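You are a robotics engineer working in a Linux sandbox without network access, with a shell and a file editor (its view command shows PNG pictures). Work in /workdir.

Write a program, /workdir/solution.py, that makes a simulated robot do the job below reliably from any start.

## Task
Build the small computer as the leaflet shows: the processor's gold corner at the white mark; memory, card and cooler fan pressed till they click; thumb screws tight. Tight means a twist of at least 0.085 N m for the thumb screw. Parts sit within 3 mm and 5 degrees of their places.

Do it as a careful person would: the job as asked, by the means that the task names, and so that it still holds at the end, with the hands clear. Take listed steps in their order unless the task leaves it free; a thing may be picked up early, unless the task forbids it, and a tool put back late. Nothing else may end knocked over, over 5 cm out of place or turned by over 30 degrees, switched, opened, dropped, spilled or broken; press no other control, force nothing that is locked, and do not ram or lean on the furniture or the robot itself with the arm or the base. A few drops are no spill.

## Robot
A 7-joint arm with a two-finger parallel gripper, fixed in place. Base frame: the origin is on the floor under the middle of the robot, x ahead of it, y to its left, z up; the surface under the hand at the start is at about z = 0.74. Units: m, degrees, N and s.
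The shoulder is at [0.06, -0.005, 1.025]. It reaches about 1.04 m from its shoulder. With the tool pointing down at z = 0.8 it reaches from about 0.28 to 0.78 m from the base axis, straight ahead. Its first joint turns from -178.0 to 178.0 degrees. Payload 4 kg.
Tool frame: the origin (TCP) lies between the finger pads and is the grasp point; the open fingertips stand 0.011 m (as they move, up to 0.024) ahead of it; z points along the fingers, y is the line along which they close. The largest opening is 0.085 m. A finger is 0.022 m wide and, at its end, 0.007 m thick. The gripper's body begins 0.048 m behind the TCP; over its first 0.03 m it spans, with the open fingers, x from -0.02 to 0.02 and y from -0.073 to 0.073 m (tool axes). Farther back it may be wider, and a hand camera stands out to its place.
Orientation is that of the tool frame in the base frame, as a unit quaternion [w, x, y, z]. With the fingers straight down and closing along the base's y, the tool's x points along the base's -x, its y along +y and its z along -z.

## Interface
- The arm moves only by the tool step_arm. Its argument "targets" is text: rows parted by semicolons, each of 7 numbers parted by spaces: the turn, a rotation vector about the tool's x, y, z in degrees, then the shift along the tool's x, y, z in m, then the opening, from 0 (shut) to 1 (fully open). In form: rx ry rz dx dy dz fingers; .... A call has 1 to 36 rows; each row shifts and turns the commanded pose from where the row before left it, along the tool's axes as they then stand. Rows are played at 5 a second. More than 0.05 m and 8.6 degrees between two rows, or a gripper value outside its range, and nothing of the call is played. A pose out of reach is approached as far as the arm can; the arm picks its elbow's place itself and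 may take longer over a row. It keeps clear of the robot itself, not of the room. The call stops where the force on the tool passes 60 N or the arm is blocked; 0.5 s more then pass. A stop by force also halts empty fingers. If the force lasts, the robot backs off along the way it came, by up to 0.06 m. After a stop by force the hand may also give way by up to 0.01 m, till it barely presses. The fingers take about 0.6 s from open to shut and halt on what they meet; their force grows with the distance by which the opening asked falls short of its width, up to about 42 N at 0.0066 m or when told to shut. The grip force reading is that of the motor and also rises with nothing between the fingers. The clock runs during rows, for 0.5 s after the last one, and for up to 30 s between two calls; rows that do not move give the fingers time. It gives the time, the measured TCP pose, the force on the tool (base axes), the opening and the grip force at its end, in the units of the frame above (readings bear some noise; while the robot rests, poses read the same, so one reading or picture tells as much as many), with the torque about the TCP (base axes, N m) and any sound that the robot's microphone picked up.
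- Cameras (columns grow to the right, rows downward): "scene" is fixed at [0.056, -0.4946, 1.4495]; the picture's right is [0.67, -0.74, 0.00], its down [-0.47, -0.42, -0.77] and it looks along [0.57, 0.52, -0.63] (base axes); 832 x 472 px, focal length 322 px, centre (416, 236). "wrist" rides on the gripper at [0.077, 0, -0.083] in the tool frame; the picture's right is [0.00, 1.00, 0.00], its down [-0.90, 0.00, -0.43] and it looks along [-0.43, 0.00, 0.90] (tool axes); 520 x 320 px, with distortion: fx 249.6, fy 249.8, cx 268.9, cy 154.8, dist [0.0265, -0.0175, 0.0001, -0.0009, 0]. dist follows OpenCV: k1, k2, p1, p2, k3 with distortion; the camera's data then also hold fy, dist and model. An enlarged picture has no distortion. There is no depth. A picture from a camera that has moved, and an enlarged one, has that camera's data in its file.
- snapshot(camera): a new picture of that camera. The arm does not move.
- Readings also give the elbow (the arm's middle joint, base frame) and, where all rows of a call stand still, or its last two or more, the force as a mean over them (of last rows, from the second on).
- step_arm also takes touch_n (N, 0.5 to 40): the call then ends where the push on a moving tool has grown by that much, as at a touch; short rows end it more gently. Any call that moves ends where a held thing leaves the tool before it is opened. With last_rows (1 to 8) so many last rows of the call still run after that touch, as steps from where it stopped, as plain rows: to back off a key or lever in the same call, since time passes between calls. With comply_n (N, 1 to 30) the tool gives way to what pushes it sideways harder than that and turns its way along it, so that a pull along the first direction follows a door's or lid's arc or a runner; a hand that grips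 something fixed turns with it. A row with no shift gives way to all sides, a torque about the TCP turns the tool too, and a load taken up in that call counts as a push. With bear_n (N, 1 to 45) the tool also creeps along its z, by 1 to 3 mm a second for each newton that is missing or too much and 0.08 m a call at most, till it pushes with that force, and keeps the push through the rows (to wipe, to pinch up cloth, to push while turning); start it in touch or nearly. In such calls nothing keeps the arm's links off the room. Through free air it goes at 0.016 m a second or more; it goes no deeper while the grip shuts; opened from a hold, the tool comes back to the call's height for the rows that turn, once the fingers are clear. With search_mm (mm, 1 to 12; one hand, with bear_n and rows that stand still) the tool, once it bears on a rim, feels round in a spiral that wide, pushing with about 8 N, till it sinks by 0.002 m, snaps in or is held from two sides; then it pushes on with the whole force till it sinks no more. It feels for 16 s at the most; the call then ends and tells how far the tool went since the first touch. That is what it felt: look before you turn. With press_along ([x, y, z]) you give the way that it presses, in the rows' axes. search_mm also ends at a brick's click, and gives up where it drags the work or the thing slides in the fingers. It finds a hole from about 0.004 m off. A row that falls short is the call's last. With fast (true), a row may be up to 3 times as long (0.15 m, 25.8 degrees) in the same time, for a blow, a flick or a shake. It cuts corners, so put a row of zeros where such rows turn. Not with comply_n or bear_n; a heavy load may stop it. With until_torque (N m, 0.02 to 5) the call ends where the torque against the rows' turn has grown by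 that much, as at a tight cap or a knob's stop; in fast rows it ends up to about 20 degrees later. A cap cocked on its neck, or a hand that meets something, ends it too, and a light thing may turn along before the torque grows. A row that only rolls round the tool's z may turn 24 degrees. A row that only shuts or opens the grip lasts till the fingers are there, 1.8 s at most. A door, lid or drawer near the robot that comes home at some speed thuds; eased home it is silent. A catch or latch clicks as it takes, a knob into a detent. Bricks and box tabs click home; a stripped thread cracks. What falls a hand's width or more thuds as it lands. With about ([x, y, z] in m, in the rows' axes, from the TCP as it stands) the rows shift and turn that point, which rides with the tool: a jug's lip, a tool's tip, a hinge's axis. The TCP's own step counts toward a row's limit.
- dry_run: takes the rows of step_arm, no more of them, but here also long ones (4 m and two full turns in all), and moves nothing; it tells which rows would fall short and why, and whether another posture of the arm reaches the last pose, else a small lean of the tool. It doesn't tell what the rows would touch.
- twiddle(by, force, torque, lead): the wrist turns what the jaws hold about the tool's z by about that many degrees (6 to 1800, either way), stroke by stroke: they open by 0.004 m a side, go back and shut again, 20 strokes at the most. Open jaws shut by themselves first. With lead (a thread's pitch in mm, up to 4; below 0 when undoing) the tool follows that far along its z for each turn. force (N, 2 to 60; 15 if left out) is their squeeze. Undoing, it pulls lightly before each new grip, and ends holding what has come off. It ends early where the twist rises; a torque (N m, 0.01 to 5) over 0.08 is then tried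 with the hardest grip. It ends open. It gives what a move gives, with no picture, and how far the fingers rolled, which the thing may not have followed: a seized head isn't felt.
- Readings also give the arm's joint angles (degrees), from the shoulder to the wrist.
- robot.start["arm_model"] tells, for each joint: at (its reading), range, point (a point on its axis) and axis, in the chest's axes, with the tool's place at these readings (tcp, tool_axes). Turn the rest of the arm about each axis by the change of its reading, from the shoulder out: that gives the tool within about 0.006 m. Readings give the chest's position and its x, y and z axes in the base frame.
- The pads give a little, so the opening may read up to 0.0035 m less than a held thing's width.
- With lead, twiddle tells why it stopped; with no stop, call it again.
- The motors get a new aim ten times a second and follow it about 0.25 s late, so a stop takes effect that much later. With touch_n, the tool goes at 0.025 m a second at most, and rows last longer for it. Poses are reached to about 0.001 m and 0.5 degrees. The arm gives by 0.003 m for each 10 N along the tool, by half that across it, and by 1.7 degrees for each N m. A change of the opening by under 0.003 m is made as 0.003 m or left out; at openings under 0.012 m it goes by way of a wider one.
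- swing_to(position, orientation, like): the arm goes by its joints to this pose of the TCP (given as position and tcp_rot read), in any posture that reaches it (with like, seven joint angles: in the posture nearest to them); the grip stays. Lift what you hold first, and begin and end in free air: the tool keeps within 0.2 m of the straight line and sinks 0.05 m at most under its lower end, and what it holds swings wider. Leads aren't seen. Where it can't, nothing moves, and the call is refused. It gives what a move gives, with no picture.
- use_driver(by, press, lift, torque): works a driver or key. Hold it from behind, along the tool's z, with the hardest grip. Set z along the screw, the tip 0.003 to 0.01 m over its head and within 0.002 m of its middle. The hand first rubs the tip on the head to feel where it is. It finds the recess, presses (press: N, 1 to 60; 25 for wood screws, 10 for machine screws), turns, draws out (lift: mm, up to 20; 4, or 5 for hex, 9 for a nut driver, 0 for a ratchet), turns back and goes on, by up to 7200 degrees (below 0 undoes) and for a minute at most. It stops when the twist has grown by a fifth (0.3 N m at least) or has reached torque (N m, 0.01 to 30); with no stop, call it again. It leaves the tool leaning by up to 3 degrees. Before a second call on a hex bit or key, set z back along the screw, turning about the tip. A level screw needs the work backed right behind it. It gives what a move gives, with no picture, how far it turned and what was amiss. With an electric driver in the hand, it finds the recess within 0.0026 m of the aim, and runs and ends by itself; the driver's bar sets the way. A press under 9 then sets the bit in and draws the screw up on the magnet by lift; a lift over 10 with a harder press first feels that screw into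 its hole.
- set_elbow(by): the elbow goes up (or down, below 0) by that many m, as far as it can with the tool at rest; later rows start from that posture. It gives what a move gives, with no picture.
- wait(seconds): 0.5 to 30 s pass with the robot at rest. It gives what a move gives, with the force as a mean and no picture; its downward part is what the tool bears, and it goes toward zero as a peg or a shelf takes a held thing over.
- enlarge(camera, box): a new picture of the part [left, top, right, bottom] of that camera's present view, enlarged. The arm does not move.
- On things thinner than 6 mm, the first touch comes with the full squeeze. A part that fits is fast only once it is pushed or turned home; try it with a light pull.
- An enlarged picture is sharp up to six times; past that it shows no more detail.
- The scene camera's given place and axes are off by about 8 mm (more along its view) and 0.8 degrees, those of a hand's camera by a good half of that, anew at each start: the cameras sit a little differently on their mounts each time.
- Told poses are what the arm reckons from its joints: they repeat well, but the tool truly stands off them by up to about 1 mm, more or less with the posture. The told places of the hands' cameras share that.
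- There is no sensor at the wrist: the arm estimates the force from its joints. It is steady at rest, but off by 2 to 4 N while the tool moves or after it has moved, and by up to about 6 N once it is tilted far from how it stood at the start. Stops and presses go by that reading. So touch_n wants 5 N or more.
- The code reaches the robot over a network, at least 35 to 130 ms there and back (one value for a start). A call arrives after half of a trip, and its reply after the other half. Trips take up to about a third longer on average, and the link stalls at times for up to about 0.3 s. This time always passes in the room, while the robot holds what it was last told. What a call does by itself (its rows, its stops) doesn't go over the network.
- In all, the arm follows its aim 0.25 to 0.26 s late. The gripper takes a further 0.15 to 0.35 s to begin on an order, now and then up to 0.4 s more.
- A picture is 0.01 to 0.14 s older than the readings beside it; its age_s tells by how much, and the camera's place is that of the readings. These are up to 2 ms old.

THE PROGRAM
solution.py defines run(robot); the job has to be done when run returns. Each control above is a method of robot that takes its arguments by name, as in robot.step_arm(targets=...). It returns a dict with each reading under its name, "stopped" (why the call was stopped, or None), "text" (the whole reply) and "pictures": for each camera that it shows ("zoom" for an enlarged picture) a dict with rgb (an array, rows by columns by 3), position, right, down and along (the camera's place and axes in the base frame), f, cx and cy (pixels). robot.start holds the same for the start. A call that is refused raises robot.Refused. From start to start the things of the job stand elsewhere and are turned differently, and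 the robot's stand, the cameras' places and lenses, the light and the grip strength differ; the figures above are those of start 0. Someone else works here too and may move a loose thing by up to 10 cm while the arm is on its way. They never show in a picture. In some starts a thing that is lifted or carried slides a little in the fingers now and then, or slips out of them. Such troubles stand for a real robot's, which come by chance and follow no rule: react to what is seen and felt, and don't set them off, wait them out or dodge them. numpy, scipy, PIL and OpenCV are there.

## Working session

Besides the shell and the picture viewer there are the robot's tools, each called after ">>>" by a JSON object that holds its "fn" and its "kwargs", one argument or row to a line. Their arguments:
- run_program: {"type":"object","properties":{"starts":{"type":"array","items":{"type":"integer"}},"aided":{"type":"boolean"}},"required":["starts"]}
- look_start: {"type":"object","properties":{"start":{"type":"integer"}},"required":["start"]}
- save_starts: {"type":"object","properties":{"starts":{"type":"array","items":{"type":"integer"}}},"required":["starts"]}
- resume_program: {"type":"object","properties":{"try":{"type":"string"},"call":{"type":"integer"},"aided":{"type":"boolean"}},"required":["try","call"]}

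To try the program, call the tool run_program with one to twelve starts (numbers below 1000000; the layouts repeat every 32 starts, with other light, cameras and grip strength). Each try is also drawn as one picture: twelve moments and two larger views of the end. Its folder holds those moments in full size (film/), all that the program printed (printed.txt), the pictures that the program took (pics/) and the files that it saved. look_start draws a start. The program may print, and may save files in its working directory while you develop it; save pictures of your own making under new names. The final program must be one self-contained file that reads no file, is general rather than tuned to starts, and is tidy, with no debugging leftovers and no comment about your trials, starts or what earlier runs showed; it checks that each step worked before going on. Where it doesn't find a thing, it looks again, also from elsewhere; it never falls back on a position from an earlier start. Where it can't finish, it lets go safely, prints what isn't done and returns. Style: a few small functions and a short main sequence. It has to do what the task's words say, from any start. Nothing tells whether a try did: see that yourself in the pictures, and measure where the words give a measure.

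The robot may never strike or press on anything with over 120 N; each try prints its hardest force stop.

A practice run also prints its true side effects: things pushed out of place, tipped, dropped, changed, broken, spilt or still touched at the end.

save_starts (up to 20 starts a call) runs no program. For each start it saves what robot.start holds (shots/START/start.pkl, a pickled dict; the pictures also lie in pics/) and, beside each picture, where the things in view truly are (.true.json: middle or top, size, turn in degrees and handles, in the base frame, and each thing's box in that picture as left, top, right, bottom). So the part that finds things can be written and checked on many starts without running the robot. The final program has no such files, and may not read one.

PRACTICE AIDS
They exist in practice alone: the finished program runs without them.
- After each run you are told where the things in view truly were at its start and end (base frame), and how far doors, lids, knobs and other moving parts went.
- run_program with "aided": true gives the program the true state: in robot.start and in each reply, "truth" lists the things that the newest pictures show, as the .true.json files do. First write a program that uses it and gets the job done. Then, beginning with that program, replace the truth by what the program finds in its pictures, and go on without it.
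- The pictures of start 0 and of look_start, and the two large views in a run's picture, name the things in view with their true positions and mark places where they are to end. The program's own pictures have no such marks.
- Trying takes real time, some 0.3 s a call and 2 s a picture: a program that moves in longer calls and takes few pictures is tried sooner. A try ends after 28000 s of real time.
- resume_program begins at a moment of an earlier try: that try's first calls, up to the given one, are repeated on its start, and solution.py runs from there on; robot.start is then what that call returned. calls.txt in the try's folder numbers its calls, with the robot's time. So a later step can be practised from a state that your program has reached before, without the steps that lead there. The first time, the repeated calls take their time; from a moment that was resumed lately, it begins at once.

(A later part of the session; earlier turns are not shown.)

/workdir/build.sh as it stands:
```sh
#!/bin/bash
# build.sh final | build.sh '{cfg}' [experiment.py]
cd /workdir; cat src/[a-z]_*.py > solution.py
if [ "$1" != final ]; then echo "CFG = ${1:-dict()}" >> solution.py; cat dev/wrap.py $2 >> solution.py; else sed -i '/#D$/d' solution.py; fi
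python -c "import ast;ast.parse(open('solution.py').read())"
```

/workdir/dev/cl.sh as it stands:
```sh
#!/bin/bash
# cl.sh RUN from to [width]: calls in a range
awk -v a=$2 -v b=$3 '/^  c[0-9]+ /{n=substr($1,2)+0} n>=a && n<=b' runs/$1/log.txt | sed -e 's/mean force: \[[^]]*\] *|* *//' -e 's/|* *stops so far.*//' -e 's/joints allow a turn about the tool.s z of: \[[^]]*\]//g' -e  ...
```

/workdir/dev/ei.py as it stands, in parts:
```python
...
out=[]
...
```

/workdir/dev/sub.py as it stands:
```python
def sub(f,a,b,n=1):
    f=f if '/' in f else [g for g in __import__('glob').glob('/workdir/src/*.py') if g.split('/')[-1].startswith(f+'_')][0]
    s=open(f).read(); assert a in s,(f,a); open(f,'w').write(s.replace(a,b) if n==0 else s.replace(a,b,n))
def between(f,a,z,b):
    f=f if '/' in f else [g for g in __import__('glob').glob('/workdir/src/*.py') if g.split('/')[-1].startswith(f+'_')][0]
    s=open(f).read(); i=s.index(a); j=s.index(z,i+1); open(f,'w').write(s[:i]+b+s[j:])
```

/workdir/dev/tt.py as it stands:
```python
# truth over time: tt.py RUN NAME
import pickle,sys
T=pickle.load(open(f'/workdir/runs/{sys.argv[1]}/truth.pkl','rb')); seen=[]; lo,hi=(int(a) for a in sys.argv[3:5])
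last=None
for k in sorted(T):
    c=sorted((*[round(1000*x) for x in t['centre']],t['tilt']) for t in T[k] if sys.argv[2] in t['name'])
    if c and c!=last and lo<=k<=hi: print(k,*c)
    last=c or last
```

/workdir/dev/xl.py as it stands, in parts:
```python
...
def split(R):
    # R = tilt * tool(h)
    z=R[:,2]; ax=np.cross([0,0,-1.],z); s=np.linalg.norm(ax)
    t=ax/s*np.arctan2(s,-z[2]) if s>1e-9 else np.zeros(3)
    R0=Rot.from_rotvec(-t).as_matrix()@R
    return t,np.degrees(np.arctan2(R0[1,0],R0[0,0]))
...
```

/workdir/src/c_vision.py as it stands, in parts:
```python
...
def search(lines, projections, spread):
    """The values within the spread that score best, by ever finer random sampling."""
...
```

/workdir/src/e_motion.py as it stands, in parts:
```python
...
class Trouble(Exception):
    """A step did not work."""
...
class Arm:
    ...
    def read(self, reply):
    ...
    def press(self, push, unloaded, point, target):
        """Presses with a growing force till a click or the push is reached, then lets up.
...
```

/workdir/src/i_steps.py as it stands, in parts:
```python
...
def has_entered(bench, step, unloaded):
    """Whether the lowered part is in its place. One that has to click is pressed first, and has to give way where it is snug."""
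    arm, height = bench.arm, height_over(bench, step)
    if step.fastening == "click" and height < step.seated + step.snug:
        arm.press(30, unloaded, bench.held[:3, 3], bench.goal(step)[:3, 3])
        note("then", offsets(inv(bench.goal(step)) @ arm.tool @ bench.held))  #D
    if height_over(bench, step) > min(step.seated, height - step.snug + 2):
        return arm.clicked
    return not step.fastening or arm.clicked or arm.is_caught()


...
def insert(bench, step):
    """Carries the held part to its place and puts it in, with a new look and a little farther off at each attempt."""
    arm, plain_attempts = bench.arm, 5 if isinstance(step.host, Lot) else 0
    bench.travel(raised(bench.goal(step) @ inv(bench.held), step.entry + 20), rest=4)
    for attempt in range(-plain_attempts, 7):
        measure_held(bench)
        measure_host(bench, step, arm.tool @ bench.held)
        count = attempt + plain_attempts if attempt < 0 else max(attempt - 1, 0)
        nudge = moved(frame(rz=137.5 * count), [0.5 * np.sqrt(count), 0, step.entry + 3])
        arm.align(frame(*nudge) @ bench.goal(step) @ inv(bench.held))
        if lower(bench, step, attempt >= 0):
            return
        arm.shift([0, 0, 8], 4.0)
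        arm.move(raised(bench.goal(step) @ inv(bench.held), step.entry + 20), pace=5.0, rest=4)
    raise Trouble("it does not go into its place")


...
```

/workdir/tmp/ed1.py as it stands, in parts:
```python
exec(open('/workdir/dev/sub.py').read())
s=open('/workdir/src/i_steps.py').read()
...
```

```bash
cd /workdir; python - <<'EOF'
import glob,re,numpy as np
for d in sorted(glob.glob('/workdir/runs/04[28]_*')):
    log=open(d+'/log.txt').read(); out=[]
    for s in re.split('== step ',log)[1:]:
        k=int(s.split()[0])
        if k not in (5,6,7,8): continue
        L=s.split('\n'); ps=[];g=0;top=[]
        for a,b in zip(L,L[1:]):
            if b.strip().startswith('p [') :
                v=[float(x) for x in re.findall(r'-?\d+\.\d*',b)]
                if 'has_entered' in a and not top: ps.append((v[2],v[5],'snap' in a or 'click' in a)); g=float(re.search(r' g ([\d.]+)',a).group(1))
                elif 'from_above' in a: top.append((v[2],v[5]))
        if top and len(ps)>3: out.append('%d: g%.0f dz %.1f/%.0fN top %.0f'%(k,g,ps[-1][0]-ps[-3][0],ps[-1][1],max(t[1] for t in top[:-1] or top)))
    print(d[-8:],' | '.join(out))
EOF
```

```text
start108 5: g41 dz -0.3/28N top 28 | 6: g34 dz -0.1/29N top 28 | 7: g38 dz -0.9/28N top 23 | 8: g38 dz -0.2/28N top 30
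start109 6: g41 dz -0.2/28N top 26 | 7: g45 dz -0.8/30N top 44
start110 5: g39 dz -0.2/29N top 30 | 6: g32 dz 0.0/29N top 29 | 7: g36 dz -0.4/29N top 23 | 8: g36 dz 0.0/29N top 39
start111 6: g33 dz -0.3/29N top 28
start112 6: g37 dz -0.2/28N top 25 | 7: g41 dz -0.6/29N top 22
start113 6: g33 dz -0.1/28N top 31 | 8: g37 dz -0.1/31N top 43
start114 5: g41 dz -0.1/29N top 29 | 6: g34 dz -0.2/28N top 26 | 8: g38 dz 0.0/30N top 28
start115 
_start96 6: g33 dz -0.2/28N top 31
_start97 6: g34 dz 0.0/28N top 26 | 7: g38 dz -0.3/29N top 26
_start98 6: g32 dz -0.1/28N top 27 | 7: g37 dz -0.3/28N top 25 | 8: g37 dz -0.4/28N top 20
_start99 6: g35 dz -0.1/29N top 23 | 7: g39 dz -1.2/29N top 21
start128 6: g41 dz -0.4/29N top 29 | 7: g45 dz -1.3/28N top 23
start129 6: g42 dz 0.1/29N top 28 | 7: g45 dz -0.2/30N top 24 | 8: g46 dz -0.4/30N top 34
start130 6: g29 dz 0.0/28N top 27 | 7: g34 dz -1.2/28N top 23 | 8: g34 dz -0.3/29N top 25
start131 5: g44 dz -0.1/28N top 23 | 8: g41 dz -0.4/30N top 46
start133 5: g44 dz -0.3/28N top 32 | 6: g37 dz 0.1/29N top 29 | 7: g41 dz -0.1/29N top 29 | 8: g41 dz -0.5/30N top 37
start134 6: g35 dz -0.1/30N top 29 | 7: g39 dz 0.0/29N top 22 | 8: g39 dz 0.1/31N top 34
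start135 8: g34 dz 0.0/29N top 53
start136 6: g37 dz -0.1/29N top 26 | 8: g42 dz -0.3/28N top 24
start137 5: g37 dz -0.3/29N top 28 | 7: g34 dz -0.2/29N top 22 | 8: g34 dz -0.5/28N top 22
start138 6: g36 dz 0.0/29N top 28
start139 6: g41 dz -0.3/28N top 27
start140 6: g36 dz 0.0/29N top 49 | 7: g40 dz -0.2/29N top 21
```

```bash
cd /workdir && bash dev/cl.sh 048_start137 376 470 150 | grep -v "enlarge\| p \[\|shift<press\|fit#\|is_caught" | head -70; python dev/tt.py 048_start137 "memory" 385 470 | cut -c1-150 | head -40
```

```text
 c376 1023s go<move<align 3 [575.5 229.7 789.7] F [-1.6 -2.8 1.0] w 17.1 g 0.1 
felt [ 0.39 -0.04 0.28 -0.01 -0.11 -0.21]
 c377 1025s grip<take 3 [575.6 229.6 789.8] F [-1.8 -2.8 1.4] w 4.9 g 34.4 
 c378 1027s shift<lift<take 8 t20 [575.6 229.9 815.1] F [-0.5 -1.3 1.8] w 4.9 g 33.4 
 c379 1031s go<travel<insert 19 [354. 451.6 834.2] F [0.2 -1.5 0.8] w 4.9 g 33.9 
held [ 0.62 -0.09 0. 0. 0 -0.06] 0.65
 c384 1036s go<move<align 4 [353.1 451.4 818.6] F [-1.7 -1.9 1.0] w 4.9 g 34.2 
 c385 1038s shift<lower<insert 16 t7 [353.8 452. 815.4] F [-2.4 -0.9 3.3] w 4.9 g 33.9 STOP stopped in row 8: TOUCH
depth [ 0.15 1.03 10.93 0.11 -0.07 -0.24]
 c386 1052s lower<insert 4 {'bear_n': 10 'search_mm': 3} [353.6 451. 812.1] F [-1.8 -1.2 3.5] w 4.9 g 34.4 STOP stopped in row 4: it sank and bears ag
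 c387 1053s shift<lower<insert 3 [353.6 451.1 812.1] F [-1.9 -1.6 2.7] w 4.9 g 33.9 
searched [0.12 0.81 7.64 0.82 0.6 0.01]
then [ 0.18 1.04 6.94 1.01 0.43 -0.14]
 c395 1068s shift<insert 4 [354.1 450.5 819.5] F [-2.3 -0.8 1.7] w 4.9 g 34.1 
 c396 1070s go<move<insert 8 [353. 451. 835.8] F [-1.1 -0.8 0.0] w 4.9 g 34.2 
held [ 0.5 -0.03 0 0 0 0 ] 0.66
 c401 1075s go<move<align 4 [352.8 451.5 817.6] F [-2.1 0.0 0.7] w 4.9 g 34.2 
 c402 1076s go<move<align 3 [352.9 451.6 818.8] F [-1.5 0.7 0.7] w 4.9 g 34.5 
 c403 1078s shift<lower<insert 17 t7 [353.4 451.7 815.6] F [-0.7 0.8 3.2] w 4.9 g 33.4 STOP stopped in row 8: TOUCH
depth [ 0.01 0.77 11.14 0 -0.11 -0.05]
 c404 1091s lower<insert 4 {'bear_n': 10 'search_mm': 3} [357.1 455.4 803.7] F [-0.3 -1.4 0.2] w 4.9 g 33.8 STOP stopped in row 4: it sank and bears a
 c405 1092s shift<lower<insert 3 [357. 455.3 803.7] F [-0.4 -1.4 0.5] w 4.9 g 34.3 
searched [ 1.01 5.99 -0.75 0.17 -1.41 0.57]
then [ 1.11 3.85 -0.65 0.23 -1.26 0.21]
 c415 1111s shift<insert 4 [355.8 453.5 810.8] F [-0.8 1.5 -1.9] w 4.9 g 33.9 
 c416 1114s go<move<insert 9 [352.9 450.7 836.5] F [0.3 0.4 -1.1] w 4.9 g 34.1 
held [ 0.92 0 0. 0. 0 0.1 ] 0.61
 c421 1118s go<move<align 4 [352.5 450.8 817.9] F [-0.5 0.1 1.6] w 4.9 g 34.3 
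 c422 1120s go<move<align 3 [352.5 451.8 819.2] F [0.2 -0.3 1.4] w 4.9 g 33.9 
 c423 1121s go<move<align 3 [352.4 452.1 818.1] F [0.3 -1.3 0.7] w 4.9 g 34.2 
 c424 1123s shift<lower<insert 16 t7 [354.4 450.9 815.1] F [1.6 -3.9 3.3] w 4.9 g 34.6 STOP stopped in row 6: TOUCH
depth [ 1.6 0.72 10.64 -0.19 0.05 -0.09]
 c425 1139s lower<insert 4 {'bear_n': 10 'search_mm': 3} [352.3 448.1 811.1] F [0.2 0.1 2.4] w 4.9 g 33.9 STOP stopped in row 4: it sank and bears aga
 c426 1140s shift<lower<insert 3 [352.3 448.2 811.1] F [-0.1 0.6 1.5] w 4.9 g 34.5 
searched [ 2.02 -1.5 6.65 1.3 0.05 0.99]
then [ 2.12 -0.11 5.45 1.36 0.2 0.78]
 c435 1156s shift<insert 4 [352.5 450.3 817.5] F [-3.2 -1.2 2.0] w 4.9 g 33.9 
 c436 1158s go<move<insert 8 [352.7 450.8 835.6] F [-0.9 0.0 0.9] w 4.9 g 34.5 
held [ 1.29 0.1 0. 0. 0 0.07] 0.7
 c441 1163s go<move<align 4 [352.7 450.7 818.3] F [-1.6 -2.4 0.6] w 4.9 g 34.0 
 c442 1165s shift<lower<insert 16 t7 [354.5 450.1 814.2] F [-1.1 -2.0 2.6] w 4.9 g 33.9 STOP stopped in row 9: TOUCH
depth [ 2.64 0.58 9.74 0.04 -0.22 -0.09]
then [ 2.52 0.36 5.25 0.13 -0.43 -0.24]
travel 1.13
 c453 1186s grip<release 3 [354.2 449.9 810. ] F [-3.4 -2.1 1.4] w 12.8 g 0.0 
 c454 1188s go<release 7 [351.8 450.9 833.6] F [-2.3 -0.9 1.2] w 12.8 g 0.0 
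 c455 1192s go<move<press_from_above 16 [352.9 451.5 845. ] F [0.0 -1.7 1.5] w 0.0 g 29.8 
 c456 1194s go<move<align 4 [353. 450.2 824.1] F [-0.4 -0.8 1.1] w 0.0 g 29.5 
 c457 1195s go<move<align 3 [353.7 450.8 823.8] F [-0.5 0.1 0.6] w 0.0 g 30.0 
top [ 0.73 0. -5.32 0.26 -0.02 0.3 ]
top [-1.76 -1.47 0.78 0.26 -0.02 0.3 ] True
 c467 1216s go<move<straighten 16 [353.2 450.9 847.4] F [0.5 -1.2 -0.1] w 12.8 g 0.0 
 c468 1219s go<straighten 11 t8 [353.1 450.7 807.7] F [-0.6 -0.7 1.6] w 12.8 g 0.1 
 c469 1220s go<move<align 3 [353.2 450.5 807.8] F [0.1 -0.4 1.6] w 12.8 g 0.1 
 c470 1222s grip<straighten 3 [353.2 450.4 807.6] F [-0.2 -0.5 1.2] w 4.9 g 33.9 
385 (354, 452, 785, 0) (369, 467, 775, 0)
386 (354, 452, 781, 2) (369, 467, 775, 0)
391 (354, 452, 781, 1) (369, 467, 775, 0)
392 (354, 452, 781, 2) (369, 467, 775, 0)
394 (354, 452, 781, 1) (369, 467, 775, 0)
395 (355, 451, 789, 1) (369, 467, 775, 0)
396 (353, 451, 805, 0) (369, 467, 775, 0)
401 (353, 451, 787, 1) (369, 467, 775, 0)
402 (353, 451, 788, 1) (369, 467, 775, 0)
403 (354, 452, 785, 1) (369, 467, 775, 0)
404 (358, 455, 773, 1) (370, 467, 775, 3)
406 (357, 454, 773, 1) (370, 467, 775, 3)
408 (357, 454, 773, 2) (370, 467, 775, 3)
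409 (356, 454, 773, 3) (370, 467, 775, 3)
411 (356, 453, 773, 4) (370, 467, 775, 3)
412 (356, 453, 773, 5) (370, 467, 775, 3)
414 (357, 454, 774, 2) (370, 467, 775, 3)
415 (356, 453, 780, 2) (370, 467, 775, 3)
416 (353, 451, 806, 2) (370, 467, 775, 3)
421 (353, 451, 788, 2) (370, 467, 775, 3)
422 (353, 452, 789, 2) (370, 467, 775, 3)
423 (352, 452, 788, 2) (370, 467, 775, 3)
424 (354, 451, 785, 2) (370, 467, 775, 3)
425 (353, 449, 781, 4) (370, 467, 775, 3)
427 (353, 450, 781, 4) (370, 467, 775, 3)
428 (353, 450, 781, 3) (370, 467, 775, 3)
430 (353, 450, 780, 3) (370, 467, 775, 3)
431 (354, 450, 779, 3) (370, 467, 775, 3)
434 (353, 450, 780, 3) (370, 467, 775, 3)
435 (353, 451, 788, 3) (370, 467, 775, 3)
436 (352, 451, 805, 3) (370, 467, 775, 3)
441 (352, 451, 789, 3) (370, 467, 775, 3)
442 (354, 451, 785, 3) (370, 467, 775, 3)
443 (354, 451, 784, 3) (370, 467, 775, 3)
444 (354, 451, 783, 3) (370, 467, 775, 3)
445 (354, 450, 781, 3) (370, 467, 775, 3)
446 (354, 450, 780, 4) (370, 467, 775, 3)
448 (354, 451, 780, 4) (370, 467, 775, 3)
449 (354, 450, 780, 4) (370, 467, 775, 3)
453 (354, 450, 781, 5) (370, 467, 775, 3)
```

```bash
cd /workdir && cat > dev/at.py <<'EOF'
# insertions that needed a search or several attempts
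import glob,re,sys,numpy as np,collections
N=collections.Counter()
for d in sorted(g for a in sys.argv[1:] for g in glob.glob('/workdir/runs/%s*'%a)):
    log=open(d+'/log.txt').read()
    for s in re.split('== step ',log)[1:]:
        name=s.split()[1]
        for m in re.split('   plan ',s)[1:]:
            if m.startswith('('): continue
            D=[[float(x) for x in re.findall(r'-?\d+\.\d*',l)][:3] for l in m.split('\n') if l.startswith('depth')]
            if not D: continue
            N[name]+=1
            if 'searched' in m or len(D)>1: print(d[-12:],s.split()[0],name,len(D),' '.join('(%.1f %.1f %.1f)'%tuple(x) for x in D[:5]))
print(dict(N))
EOF
python dev/at.py 034 042 048 | cut -c1-170 | head -60
```

```text
/034_start32 2 thumb 1 (-0.2 -0.1 8.2)
/034_start34 6 card 7 (0.2 -0.1 9.1) (-0.1 0.4 8.5) (0.0 1.2 8.2) (0.2 -0.3 8.0) (-0.4 1.0 7.4)
/034_start34 14 drive 7 (0.3 0.1 44.7) (-0.5 -0.0 42.5) (0.5 -0.3 40.9) (1.2 0.9 38.3) (-0.4 1.7 38.0)
/034_start34 14 drive 1 (-0.2 0.8 42.4)
/034_start35 2 thumb 1 (-0.1 0.0 8.3)
/034_start35 9 power 1 (-0.3 0.8 12.0)
/034_start35 10 cage 1 (-0.5 0.2 7.1)
/034_start35 11 thumb 1 (0.1 0.1 7.3)
/034_start36 7 memory 1 (1.2 0.8 7.2)
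/034_start36 9 power 1 (-0.3 0.2 9.3)
/034_start37 12 case 1 (0.7 -0.0 21.1)
/034_start39 2 thumb 1 (-0.7 -0.1 8.6)
/034_start39 14 drive 1 (-0.3 0.3 42.9)
/034_start40 1 thumb 1 (0.3 0.2 8.5)
/034_start40 6 card 1 (-0.2 -0.2 6.3)
/034_start40 10 cage 1 (0.3 -0.2 6.1)
/034_start40 13 drive 7 (0.0 0.3 40.2) (-0.3 0.3 37.3) (-0.8 2.9 34.5) (0.4 2.0 33.7) (0.2 3.3 32.9)
/034_start41 9 power 1 (1.3 -0.2 8.3)
/034_start41 10 cage 1 (0.1 -0.1 6.6)
/034_start41 14 drive 1 (-0.2 0.0 43.0)
/034_start42 9 power 1 (0.1 -0.2 9.1)
/034_start42 10 cage 1 (-0.6 -0.1 6.2)
/034_start43 6 card 1 (-0.2 -0.2 4.9)
/034_start43 9 power 1 (0.2 -0.1 9.9)
/034_start43 11 thumb 1 (0.0 0.4 7.4)
042_start108 1 thumb 1 (0.1 -0.1 6.0)
042_start108 9 power 1 (0.2 -0.3 8.1)
042_start110 12 case 2 (0.2 -0.5 31.6) (0.1 -0.7 -0.1)
042_start111 0 mainboard 1 (-0.2 0.6 4.0)
042_start111 2 thumb 1 (-0.6 -0.1 8.3)
042_start111 12 case 1 (0.3 -0.6 22.1)
042_start113 7 memory 2 (0.2 0.7 10.7) (0.1 0.6 10.6)
042_start114 2 thumb 1 (0.2 -0.1 7.8)
/042_start96 10 cage 1 (0.7 0.3 6.7)
/042_start96 12 case 1 (0.2 0.2 22.3)
/042_start97 10 cage 1 (0.5 0.3 6.8)
/042_start99 2 thumb 1 (-0.4 0.1 9.1)
048_start128 6 card 7 (-0.1 -0.3 8.4) (0.0 0.4 5.0) (0.3 0.1 4.8) (0.4 -0.2 10.6) (-0.7 -0.1 10.6)
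048_start128 8 memory 2 (-0.7 0.7 10.8) (0.0 0.5 10.4)
048_start129 10 cage 1 (-0.2 0.4 9.0)
048_start130 14 drive 1 (-0.3 -0.2 42.5)
048_start131 6 card 2 (-0.0 1.6 3.7) (-0.7 1.4 3.7)
048_start131 9 power 1 (0.3 -0.0 10.4)
048_start133 14 drive 1 (-0.1 0.6 43.2)
048_start134 0 mainboard 3 (-0.6 -1.1 11.3) (1.3 -1.1 16.2) (-0.8 -0.8 6.5)
048_start134 1 thumb 1 (0.3 -0.2 8.7)
048_start134 2 thumb 1 (0.1 0.2 8.2)
048_start135 9 power 1 (-0.1 -0.1 8.9)
048_start136 9 power 1 (0.5 0.4 9.3)
048_start137 8 memory 4 (0.1 1.0 10.9) (0.0 0.8 11.1) (1.6 0.7 10.6) (2.6 0.6 9.7)
048_start139 1 thumb 1 (0.0 0.7 8.0)
048_start139 7 memory 2 (-0.9 0.0 12.6) (-0.1 0.8 7.2)
048_start140 10 cage 1 (0.4 -0.4 6.1)
048_start140 12 case 1 (0.3 -0.3 22.2)
{'mainboard': 36, 'thumb': 108, 'processor': 36, 'heatsink': 36, 'cooler': 36, 'card': 37, 'memory': 72, 'power': 36, 'cage': 36, 'case': 36, 'drive': 74}
```

```bash
cd /workdir && grep -n "== step [67]" runs/048_start128/log.txt; awk '/== step 6/,/== step 7/' runs/048_start128/log.txt | grep "^held\|^depth\|^then\|^searched\|^travel\|TROUBLE\|plan\|^top\|measure_held" | sed 's/  */ /g; s/ cpu.*//' | cut -c1-110 | head -70; python dev/tt.py 048_start128 "network card" 240 370 | awk 'NR%3==1' | tr '\n' ' ' | cut -c1-1200
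```

```text
315:== step 6 card after call 242 cpu 60
479:== step 7 memory after call 362 cpu 81
 plan mainboard hold [-0. 0. 57.84] [ 0. 0. -1.] lean 2 0 [ 1.5 15. 0. 13.5] cost 5
 fit#99 measure_held d [ 0.11 -0.9 0.01 -0. 0. 0.06] m 0.52
 fit#100 measure_held d [ 0.16 0.6 0.81 -0. 0. 0.1 ] m 0.6
 fit#101 measure_held d [ 0.09 -1.66 -0.37 -3.27 0. 0.09] m 0.65
held [-0.9 -0.11 -0. 0. 0. 0.06] 0.52
depth [-0.15 -0.28 8.37 -0.22 -0.12 -0.06]
searched [ 0.51 0.94 4.87 -0.11 -0.46 0.63]
 fit#103 measure_held d [ 0.09 -1.06 -0. -0. -0. 0.19] m 0.58
 fit#104 measure_held d [ 0.16 0.5 0.87 -0. -0. 0.06] m 0.58
 fit#105 measure_held d [ 0.03 -1.56 -0.56 -4.17 0. -0.08] m 0.58
held [-1.06 -0.08 0. -0. 0. 0.19] 0.58
depth [ 0.01 0.41 4.96 -0.11 0.11 -0.15]
searched [ 1.17 0.59 4.87 -0.34 0.46 0.3 ]
 fit#107 measure_held d [ 0.14 -1.5 0. -0. 0. 0.28] m 0.55
 fit#108 measure_held d [ 0.11 1. 2.45 -0. 0. 0.24] m 0.6
 fit#109 measure_held d [ 0.02 -4.36 -0.43 -3.8 0.01 0.23] m 0.53
held [-1.5 -0.14 0. -0. -0. 0.28] 0.55
depth [ 0.3 0.07 4.76 -0.11 0.11 -0.05]
searched [ 1.5 -0.38 4.73 0.92 0.11 -0.39]
 fit#111 measure_held d [ 0.2 1.96 0.01 0. 0. -0.07] m 0.52
 fit#112 measure_held d [ 0.13 0.15 -2.24 -0. -0. 0.12] m 0.58
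 fit#113 measure_held d [ 0.05 -1.54 -2.77 -4.98 0.04 -0.01] m 0.64
held [ 1.96 -0.2 -0. 0. -0. -0.07] 0.52
depth [ 0.42 -0.2 10.56 -0.22 0.11 -0. ]
searched [-0.14 -4.24 10.67 0.24 -0. -0.35]
 fit#115 measure_held d [ 0.26 1.82 0. -0. -0. 0.12] m 0.52
 fit#116 measure_held d [ 0.22 1.25 1.1 -0. -0. 0.12] m 0.55
 fit#117 measure_held d [-0.13 -4.65 -2.05 -4.86 -0.01 0.14] m 0.66
held [ 1.82 -0.26 -0. 0. 0. 0.12] 0.52
depth [-0.73 -0.09 10.56 0.01 0.23 -0.05]
searched [-1.24 3.92 6.72 1.5 -0.57 0.41]
 fit#119 measure_held d [ 0.29 0.89 -0. -0. 0. 0.18] m 0.48
 fit#120 measure_held d [ 0.2 0.71 -0.46 -0. 0. 0.11] m 0.54
 fit#121 measure_held d [-0.05 -3.79 -1.22 -4.33 0.02 0.12] m 0.64
held [ 0.89 -0.29 -0. 0. 0. 0.18] 0.48
depth [ 0.11 -0.33 9.96 0.01 -0.12 0.05]
searched [-0.96 3.44 6.7 -1.02 -1.95 0.97]
 fit#123 measure_held d [ 0.18 -1.12 -0. 0. 0. 0.12] m 0.48
 fit#124 measure_held d [ 0.19 0.45 -0.77 0. 0. 0.01] m 0.58
 fit#125 measure_held d [-0.04 -3.47 -1.83 -4.42 0.03 0.14] m 0.64
held [ 0.45 -0.19 -3.77 0. 0. 0.01] 0.58
depth [ 0.66 1.44 5.69 0.12 -0.12 0.01]
searched [ 1.5 2.55 2.39 0.12 -0.34 0.24]
then [ 1.6 2.34 2.4 0.58 -0.34 0.24]
travel 1.8
top [ 0.75 0.44 -1.32 -0.16 0. 0.16]
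top [ 3.55 -2.46 0.68 -0.32 0. 0.16] True
251 (353, -86, 794, 2) 258 (567, 187, 790, 4) 261 (568, 187, 786, 4) 268 (567, 186, 791, 3) 272 (568, 187, 786, 4) 275 (570, 182, 793, 3) 282 (568, 187, 786, 3) 285 (564, 184, 792, 3) 292 (564, 186, 789, 5) 296 (564, 186, 806, 5) 306 (566, 189, 792, 4) 312 (563, 187, 789, 5) 315 (569, 188, 786, 7) 322 (566, 186, 793, 5) 325 (569, 187, 786, 5) 329 (568, 186, 785, 3) 334 (568, 186, 786, 4) 337 (568, 186, 786, 4) 343 (568, 186, 785, 5) 348 (568, 186, 784, 3) 
```

```bash
cd /workdir && for x in "034_start34 6 7" "034_start34 14 15" "034_start40 13 14"; do set -- $x; echo "## $x"; awk "/== step $2 /,/== step $3 /" runs/$1/log.txt | grep "^held\|^depth\|^searched\|TROUBLE\|plan\|measure_held" | sed 's/  */ /g; s/ cpu.*//; s/fit#[0-9]* measure_held d//; s/-0\. /0 /g; s/ 0\. / 0 /g' | cut -c1-70 | tr '\n' ' ' | sed 's/searched \[[^]]*\]/&\n/g' | cut -c1-290 | head -9; echo; done; grep "== step 1[34]\|== step [67]" runs/034_start34/log.txt runs/034_start40/log.txt | cut -c1-80
```

```text
## 034_start34 6 7
 plan mainboard hold [0 0 57.84] [ 0 0. -1.] lean 2 0 [ 1.5 15. 0 13.5   [ 0.03 1.99 0 0 0 0.07] m 0.57   [ 0.03 1.76 2.3 0 0 0.07] m 0.57   [ 0.04 0.71 1.58 -2.2 0 0.08] m 0.58 held [ 1.99 -0.03 0 0 0. 0.07] 0.57 depth [ 0.19 -0.05 9.11 0.08 -0.04 -0.21] searched [ 0.58 1.03 8.52 0.53 0.1
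   [ 0.03 1.64 0.01 0 0 0.06] m 0.51   [ 0.06 1. 0.45 0 0 0.11] m 0.56   [ 0.01 -1.58 1.5 -2.35 0 0.02] m 0.59 held [ 1.64 -0.03 0 0 0. 0.06] 0.51 depth [-0.11 0.38 8.51 0 0.36 0.3 ] searched [ 1.56 4.41 4.82 -0.5 -1.42 0.15]
   [ 0.06 1.67 0 0 0 0.1 ] m 0.53   [ 0.04 1.73 4.54 0 0 0.07] m 0.57   [ 0.02 -1.12 3.01 -2.65 0 0.02] m 0.58 held [ 1.67 -0.06 0 0 0 0.1 ] 0.53 depth [ 0.01 1.24 8.21 0.23 0.02 -0.28] searched [-0.76 3.92 4.19 1.89 -1.05 0.34]
   [ 0.07 0.56 0 0 0 0.14] m 0.53   [ 0.05 1.71 3.13 0 0 0.1 ] m 0.56   [0 -0.56 2.34 -1.04 0 0.02] m 0.6 held [ 0.56 -0.07 0 0 0 0.14] 0.53 depth [ 0.18 -0.27 8. -0.13 0.04 -0.09] searched [-0.87 3.22 3.94 -0.83 -1.9 -0.09]
   [ 0.08 0.52 0 0 0. 0.13] m 0.49   [ 0.12 0.63 -0.14 0 0. 0.21] m 0.55   [ 0 -1.9 1.29 -4.51 0.02 0.01] m 0.59 held [ 0.52 -0.08 0 0 0 0.13] 0.49 depth [-0.36 1.04 7.4 -0.26 0.34 0.03] searched [-0.08 2.86 3.73 1.55 0.21 -0.19]
   [ 0.07 1.48 0 0 0. 0.13] m 0.55   [0.07 1.61 3.36 0 0. 0.11] m 0.57   [ 0.01 -0.25 2.7 -2.79 0.01 0.04] m 0.6 held [ 1.48 -0.07 0 0. 0 0.13] 0.55 depth [-0.25 -0.43 7.8 0.14 -0.19 -0.14] searched [ 0.89 -4.39 7.41 0.21 0.27 -0.87]
   [ 0.07 0.32 0 0. 0 0.13] m 0.54   [ 0.02 1.7 3.96 0 0 0.03] m 0.55   [-0.02 -2.42 2.63 -4.22 0.01 0 ] m 0.6 held [ 0.32 -0.07 0 0 0 0.13] 0.54 depth [ 0.37 0.59 6.7 0.08 -0.04 -0.22] searched [-0.17 2.74 3.31 -0.04 -0.62 0.66]
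 

## 034_start34 14 15
 plan cage hold [ 0 -10. 86.] [ 0 0. -1.] lean 0 0 [ 9.4 9. 0 21.4] co   [-0.12 1.47 0 0 0 0.23] m 0.62   [-0.11 1.75 1.67 0 0 0.19] m 0.75   [-0.18 4.19 2.52 1.52 0 0.29] m 0.78 held [ 1.47 0.08 0 0 0 0.23] 0.62 depth [ 0.32 0.11 44.74 -0.25 -0.17 -0.17] searched [ 0.4 1.1 38.73 0.17 -0.3
   [-0.22 -1.18 0 0 0 0.47] m 0.5   [-0.26 -1.61 5.38 0 0 0.52] m 0.61   [-0.07 -8.23 1.68 -6.69 0.03 0.11] m 0.8 held [1.1 0.11 0.37 0.02 6.69 0.31] 0.8 depth [-0.54 -0.04 42.49 -0.19 0.26 0.18] searched [-1.15 1.22 37.34 0.04 -0.06 -0.35]
   [-0.28 1.4 -0.16 0 0.06 0.51] m 0.63   [-0.43 2.46 7.86 0 0.04 0.34] m 0.57   [-0.11 -5.06 3.32 -3.52 0.02 -0.23] m 0.87 held [ 0.12 0.21 2.31 0 10.21 0.13] 0.87 depth [ 0.48 -0.3 40.86 -0.22 -0.32 -0.04] searched [ 0.7 0.05 37.53 0.51 0.17 0.78]
   [-0.51 0.23 -0.04 0 0.02 0.09] m 0.45   [-0.63 1.27 6.1 0 0.02 0.11] m 0.48   [-0.03 -2.38 3.55 -0.73 0 0.28] m 0.77 held [-1.52 0.21 3.99 -0.03 10.94 0.35] 0.77 depth [ 1.18 0.92 38.26 0.28 -0.05 0.02] searched [ 1.3 -2.73 36.13 -1.44 -0.58 0.03]
   [-0.25 0.89 -0.17 0 0.02 0.1 ] m 0.51   [-0.23 1.91 5.08 0 0.1 0.5 ] m 0.55   [ 0.12 0.18 4. -0.55 0 -0.3 ] m 0.74 held [-0.78 0.14 6.05 -0.01 11.49 0.09] 0.74 depth [-0.44 1.7 38.04 -0.38 -0.01 0.06] searched [-0.03 1.62 37.07 0.22 0.22 0.23]
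   [ 0.25 0.86 -0.17 0 0.03 0.14] m 0.5   [ 0.13 1.85 5.06 0 0.03 0.17] m 0.49   [ 0.17 2.51 4.91 1.41 0 -0.25] m 0.73 held [ 0.1 -0.04 8.69 0.01 10.09 -0.11] 0.73 depth [-0.15 1.15 40.46 0.34 0.12 -0.19] searched [ 0.1 2.03 39.62 0.95 -0.47 -0.6 ]
   [ 0.52 -1.68 0.28 0 -0.04 -0.22] m 0.4   [ 0.23 -0.53 8.78 0 -0.04 -0.22] m 0.48   [-0.08 5.97 7.29 3.81 0.01 -0.21] m 0.54 held [-1.71 -0.44 0 0. 0 -0.22] 0.4 depth [ 1.24 2.98 27.13 0.39 0.15 -0.16] searched [ 2.95 5.16 25.67 -0.8 0.27 0.56]
 TROUBLE Trouble('it does not go into its place') call 674  plan cage hold [0 0 86.] [ 0 0. -1.] lean 0 0 [ 9.4 9. 0 21.4] cost 7   [ 0.1 0.12 0 0 0 0.02] m 0.75   [ 0.09 -0.13 0 -0.21 0 0.04] m 0.77   [ 0.07 0.25 3.35 0 0 0.06] m 0.78   [ 0.11 -3.44 -0.21 -2.02 0 0.01] m 0.75   [ 1.38 6.2
 

## 034_start40 13 14
 plan cage hold [ 0 -13.97 83.06] [ 0 0.26 -0.97] lean 15 15 [ 9.4 13.   [ 0.21 -0.62 0 0 0. -0.24] m 0.6   [ 0.05 -0.05 -2.4 0 0. -0.21] m 0.84   [-0.03 -4.38 -5.61 -4.2 0 -0.08] m 0.88 held [-0.05 -0.01 -5.4 0 0. -0.21] 0.84 depth [ 0.03 0.27 40.19 -0.38 0.24 -0.03] searched [ 1.02 -0.04
   [ 0.23 -1.8 0.01 0 0 -0.03] m 0.75   [ 0.22 -1.69 2.05 0 0 -0.03] m 0.8   [ 0.14 -4.03 5.08 -2.25 -0.01 0.25] m 0.8 held [-1.8 -0.23 0 0 0 -0.03] 0.75 depth [-0.35 0.35 37.29 -0.02 0.23 0.11] searched [ 0.52 2.54 30.75 -2.35 0.88 0.58]
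   [ 0.58 -1.15 0 0 0 -0.26] m 0.57   [0.02 0.64 6.53 0 0. 0.05] m 0.55   [ 0.09 -4.47 -0.63 -3.52 -0.01 -0.53] m 0.67 held [-1.15 -0.53 0 0 0 -0.26] 0.57 depth [-0.83 2.92 34.49 0.46 0.12 0.16] searched [-0.26 7.28 30.17 -0.53 -0.5 0.4 ]
   [-0.17 -1.75 0 0 0 0.1 ] m 0.5   [-0.18 -1.77 3.48 0 0 0.12] m 0.56   [ -0.23 -15.24 -6.09 -11.12 -0.04 -0.44] m 0.65 held [-1.75 0.15 0 0. 0 0.1 ] 0.5 depth [ 0.44 1.98 33.67 0.43 -0.13 -0.34] searched [-0.41 11.69 30.36 -1.07 -0.14 -0.28]
   [ 0.53 -1.07 0 0. 0 -0.62] m 0.6   [ 0.51 -1.93 3.16 0 0 -0.61] m 0.68   [ 0.41 -14.71 -7.55 -9.95 -0.01 0.03] m 0.52 held [-1.07 -0.42 0 0. 0 -0.62] 0.6 depth [ 0.19 3.27 32.92 0.14 0.24 -0.13] searched [-1.05 13.29 30.91 -0.4 -0.72 -0.66]
   [ 0.11 -1.04 0 0. 0 -0.27] m 0.47   [ 0.38 -1.25 -6.35 0 0 -0.71] m 0.53   [ 0.06 -12.05 -4.02 -10.47 -0.1 -0.3 ] m 0.67 held [-1.17 -0.33 -5.38 -0.05 10.48 -0.85] 0.67 depth [-1.02 0.07 31.01 0.11 0.11 -0.07] searched [ 0.17 4.4 26.69 0.04 -0.1 -1.28]
   [-0.62 -1.16 0.21 0 0.07 0.39] m 0.37   [-0.56 -0.71 3.02 0 0.09 0.46] m 0.34   [ -0.1 -10.52 -4.12 -8.13 -0.13 0.38] m 0.57 held [ -1.4 -0.09 -10.94 0.02 18.61 -0.46] 0.57 depth [ 0.94 0.59 25.49 0 0.09 -0.37] searched [ 0.99 6.77 18.54 -1.04 0.04 -0.48]
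 TROUBLE Trouble('it does not go into its place') call 623  plan cage hold [0 0 77.] [ 0 0. -1.] lean 0 0 [ 9.4 18. 0 21.4] cost    [ 0.04 0 0 0 0 -0.05] m 0.75   [ 0.03 -0.22 0 -0.19 0 -0.05] m 0.78   [ 0.05 0.1 3.28 0 0 -0.08] m 0.78   [ 0.04 -0.09 2.16 -0.13 0 -0.07] m 0.8   [ 0.23 -0.1

runs/034_start34/log.txt:== step 6 card after call 214 cpu 69
runs/034_start34/log.txt:== step 7 memory after call 341 cpu 89
runs/034_start34/log.txt:== step 13 drive after call 547 cpu 165
runs/034_start34/log.txt:== step 14 drive after call 575 cpu 174
runs/034_start40/log.txt:== step 6 card after call 212 cpu 68
runs/034_start40/log.txt:== step 7 memory after call 274 cpu 74
runs/034_start40/log.txt:== step 13 drive after call 532 cpu 190
runs/034_start40/log.txt:== step 14 drive after call 669 cpu 248
```

```bash
cd /workdir && cat > dev/hg.py <<'EOF'
# gains of the slid / turned in-hand guesses on first attempts
import glob,re,sys,numpy as np,collections
G=collections.defaultdict(list)
for d in sorted(g for a in sys.argv[1:] for g in glob.glob('/workdir/runs/%s*'%a)):
    log=open(d+'/log.txt').read()
    for s in re.split('== step ',log)[1:]:
        name=s.split()[1]
        for m in re.split('   plan ',s)[1:2]:
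            if m.startswith('(') or '\nheld' not in m: continue
            F=[[float(x) for x in re.findall(r'-?\d+\.\d*',l.split(' d ')[1])] for l in m.split('\nheld')[0].split('\n') if 'fit#' in l and 'measure_held' in l]
            if len(F)!=3: continue
            n=m.count('\ndepth')
            G[name].append((F[1][6]-F[0][6],F[2][6]-max(F[0][6],F[1][6]),max(np.abs(F[2][3:5])),n))
for k,v in G.items():
    v=np.array(v); ok=v[v[:,3]==1]
    print(k,len(ok),'slid gain',np.percentile(ok[:,0],[50,75,90]).round(2),'turn gain',np.percentile(ok[:,1],[50,75,90,100]).round(2),'turn',np.percentile(ok[:,2],[50,75,90,100]).round(1),'failed',v[v[:,3]>1].round(2).tolist())
EOF
python dev/hg.py 034 042 048 | cut -c1-300
```

```text
mainboard 35 slid gain [0.03 0.05 0.09] turn gain [0.   0.02 0.03 0.31] turn [0.1 0.2 0.8 6.8] failed [[0.0, 0.04, 0.38, 3.0]]
thumb 108 slid gain [0.   0.02 0.04] turn gain [0.   0.01 0.02 0.06] turn [0.2 0.3 0.6 0.9] failed []
heatsink 33 slid gain [0.02 0.04 0.31] turn gain [0.   0.   0.01 0.03] turn [0.1 0.1 0.3 0.7] failed []
cooler 31 slid gain [0.01 0.04 0.15] turn gain [0.   0.01 0.03 0.05] turn [0.3 0.7 2.  4.1] failed []
card 33 slid gain [0.02 0.03 0.06] turn gain [0.   0.   0.01 0.01] turn [0.2 0.4 1.5 7.1] failed [[0.0, 0.01, 2.2, 7.0], [0.08, 0.05, 3.27, 7.0], [0.08, 0.06, 1.45, 2.0]]
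memory 64 slid gain [0.01 0.02 0.03] turn gain [0.   0.02 0.04 0.13] turn [1.3 3.5 4.4 6.2] failed [[0.08, 0.01, 0.68, 2.0], [0.02, -0.02, 4.02, 2.0], [0.04, 0.04, 2.44, 4.0], [0.06, -0.01, 0.22, 2.0]]
power 33 slid gain [0.08 0.15 0.22] turn gain [0.01 0.03 0.05 0.22] turn [0.2 0.2 0.4 3.4] failed []
cage 26 slid gain [0.04 0.08 0.1 ] turn gain [0.01 0.02 0.04 0.28] turn [0.2 0.2 0.4 2.8] failed []
case 33 slid gain [0.03 0.06 0.1 ] turn gain [0.01 0.02 0.05 0.31] turn [0.1 0.2 2.  6.7] failed [[0.05, 0.17, 0.03, 2.0]]
drive 68 slid gain [0.02 0.04 0.06] turn gain [0.   0.01 0.03 0.06] turn [0.3 1.  2.6 7.7] failed [[0.13, 0.03, 1.52, 7.0], [0.24, 0.04, 4.2, 7.0]]
processor 32 slid gain [0.1  0.11 0.13] turn gain [0.   0.   0.01 0.03] turn [0.2 0.6 1.5 2.8] failed []
```

```bash
cd /workdir && cat > tmp/ed2.py <<'EOF'
exec(open('/workdir/dev/sub.py').read())
sub('i','arm.press(30, unloaded','arm.press(50, unloaded')
sub('i','''step.entry + 20), pace=5.0, rest=4)
    raise Trouble("it does not go''','''step.entry + 20), pace=5.0, rest=4)
        bench.doubtful |= attempt > 0
    raise Trouble("it does not go''')
EOF
python tmp/ed2.py && ./build.sh 'dict()'
```

```text
(no output)
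```

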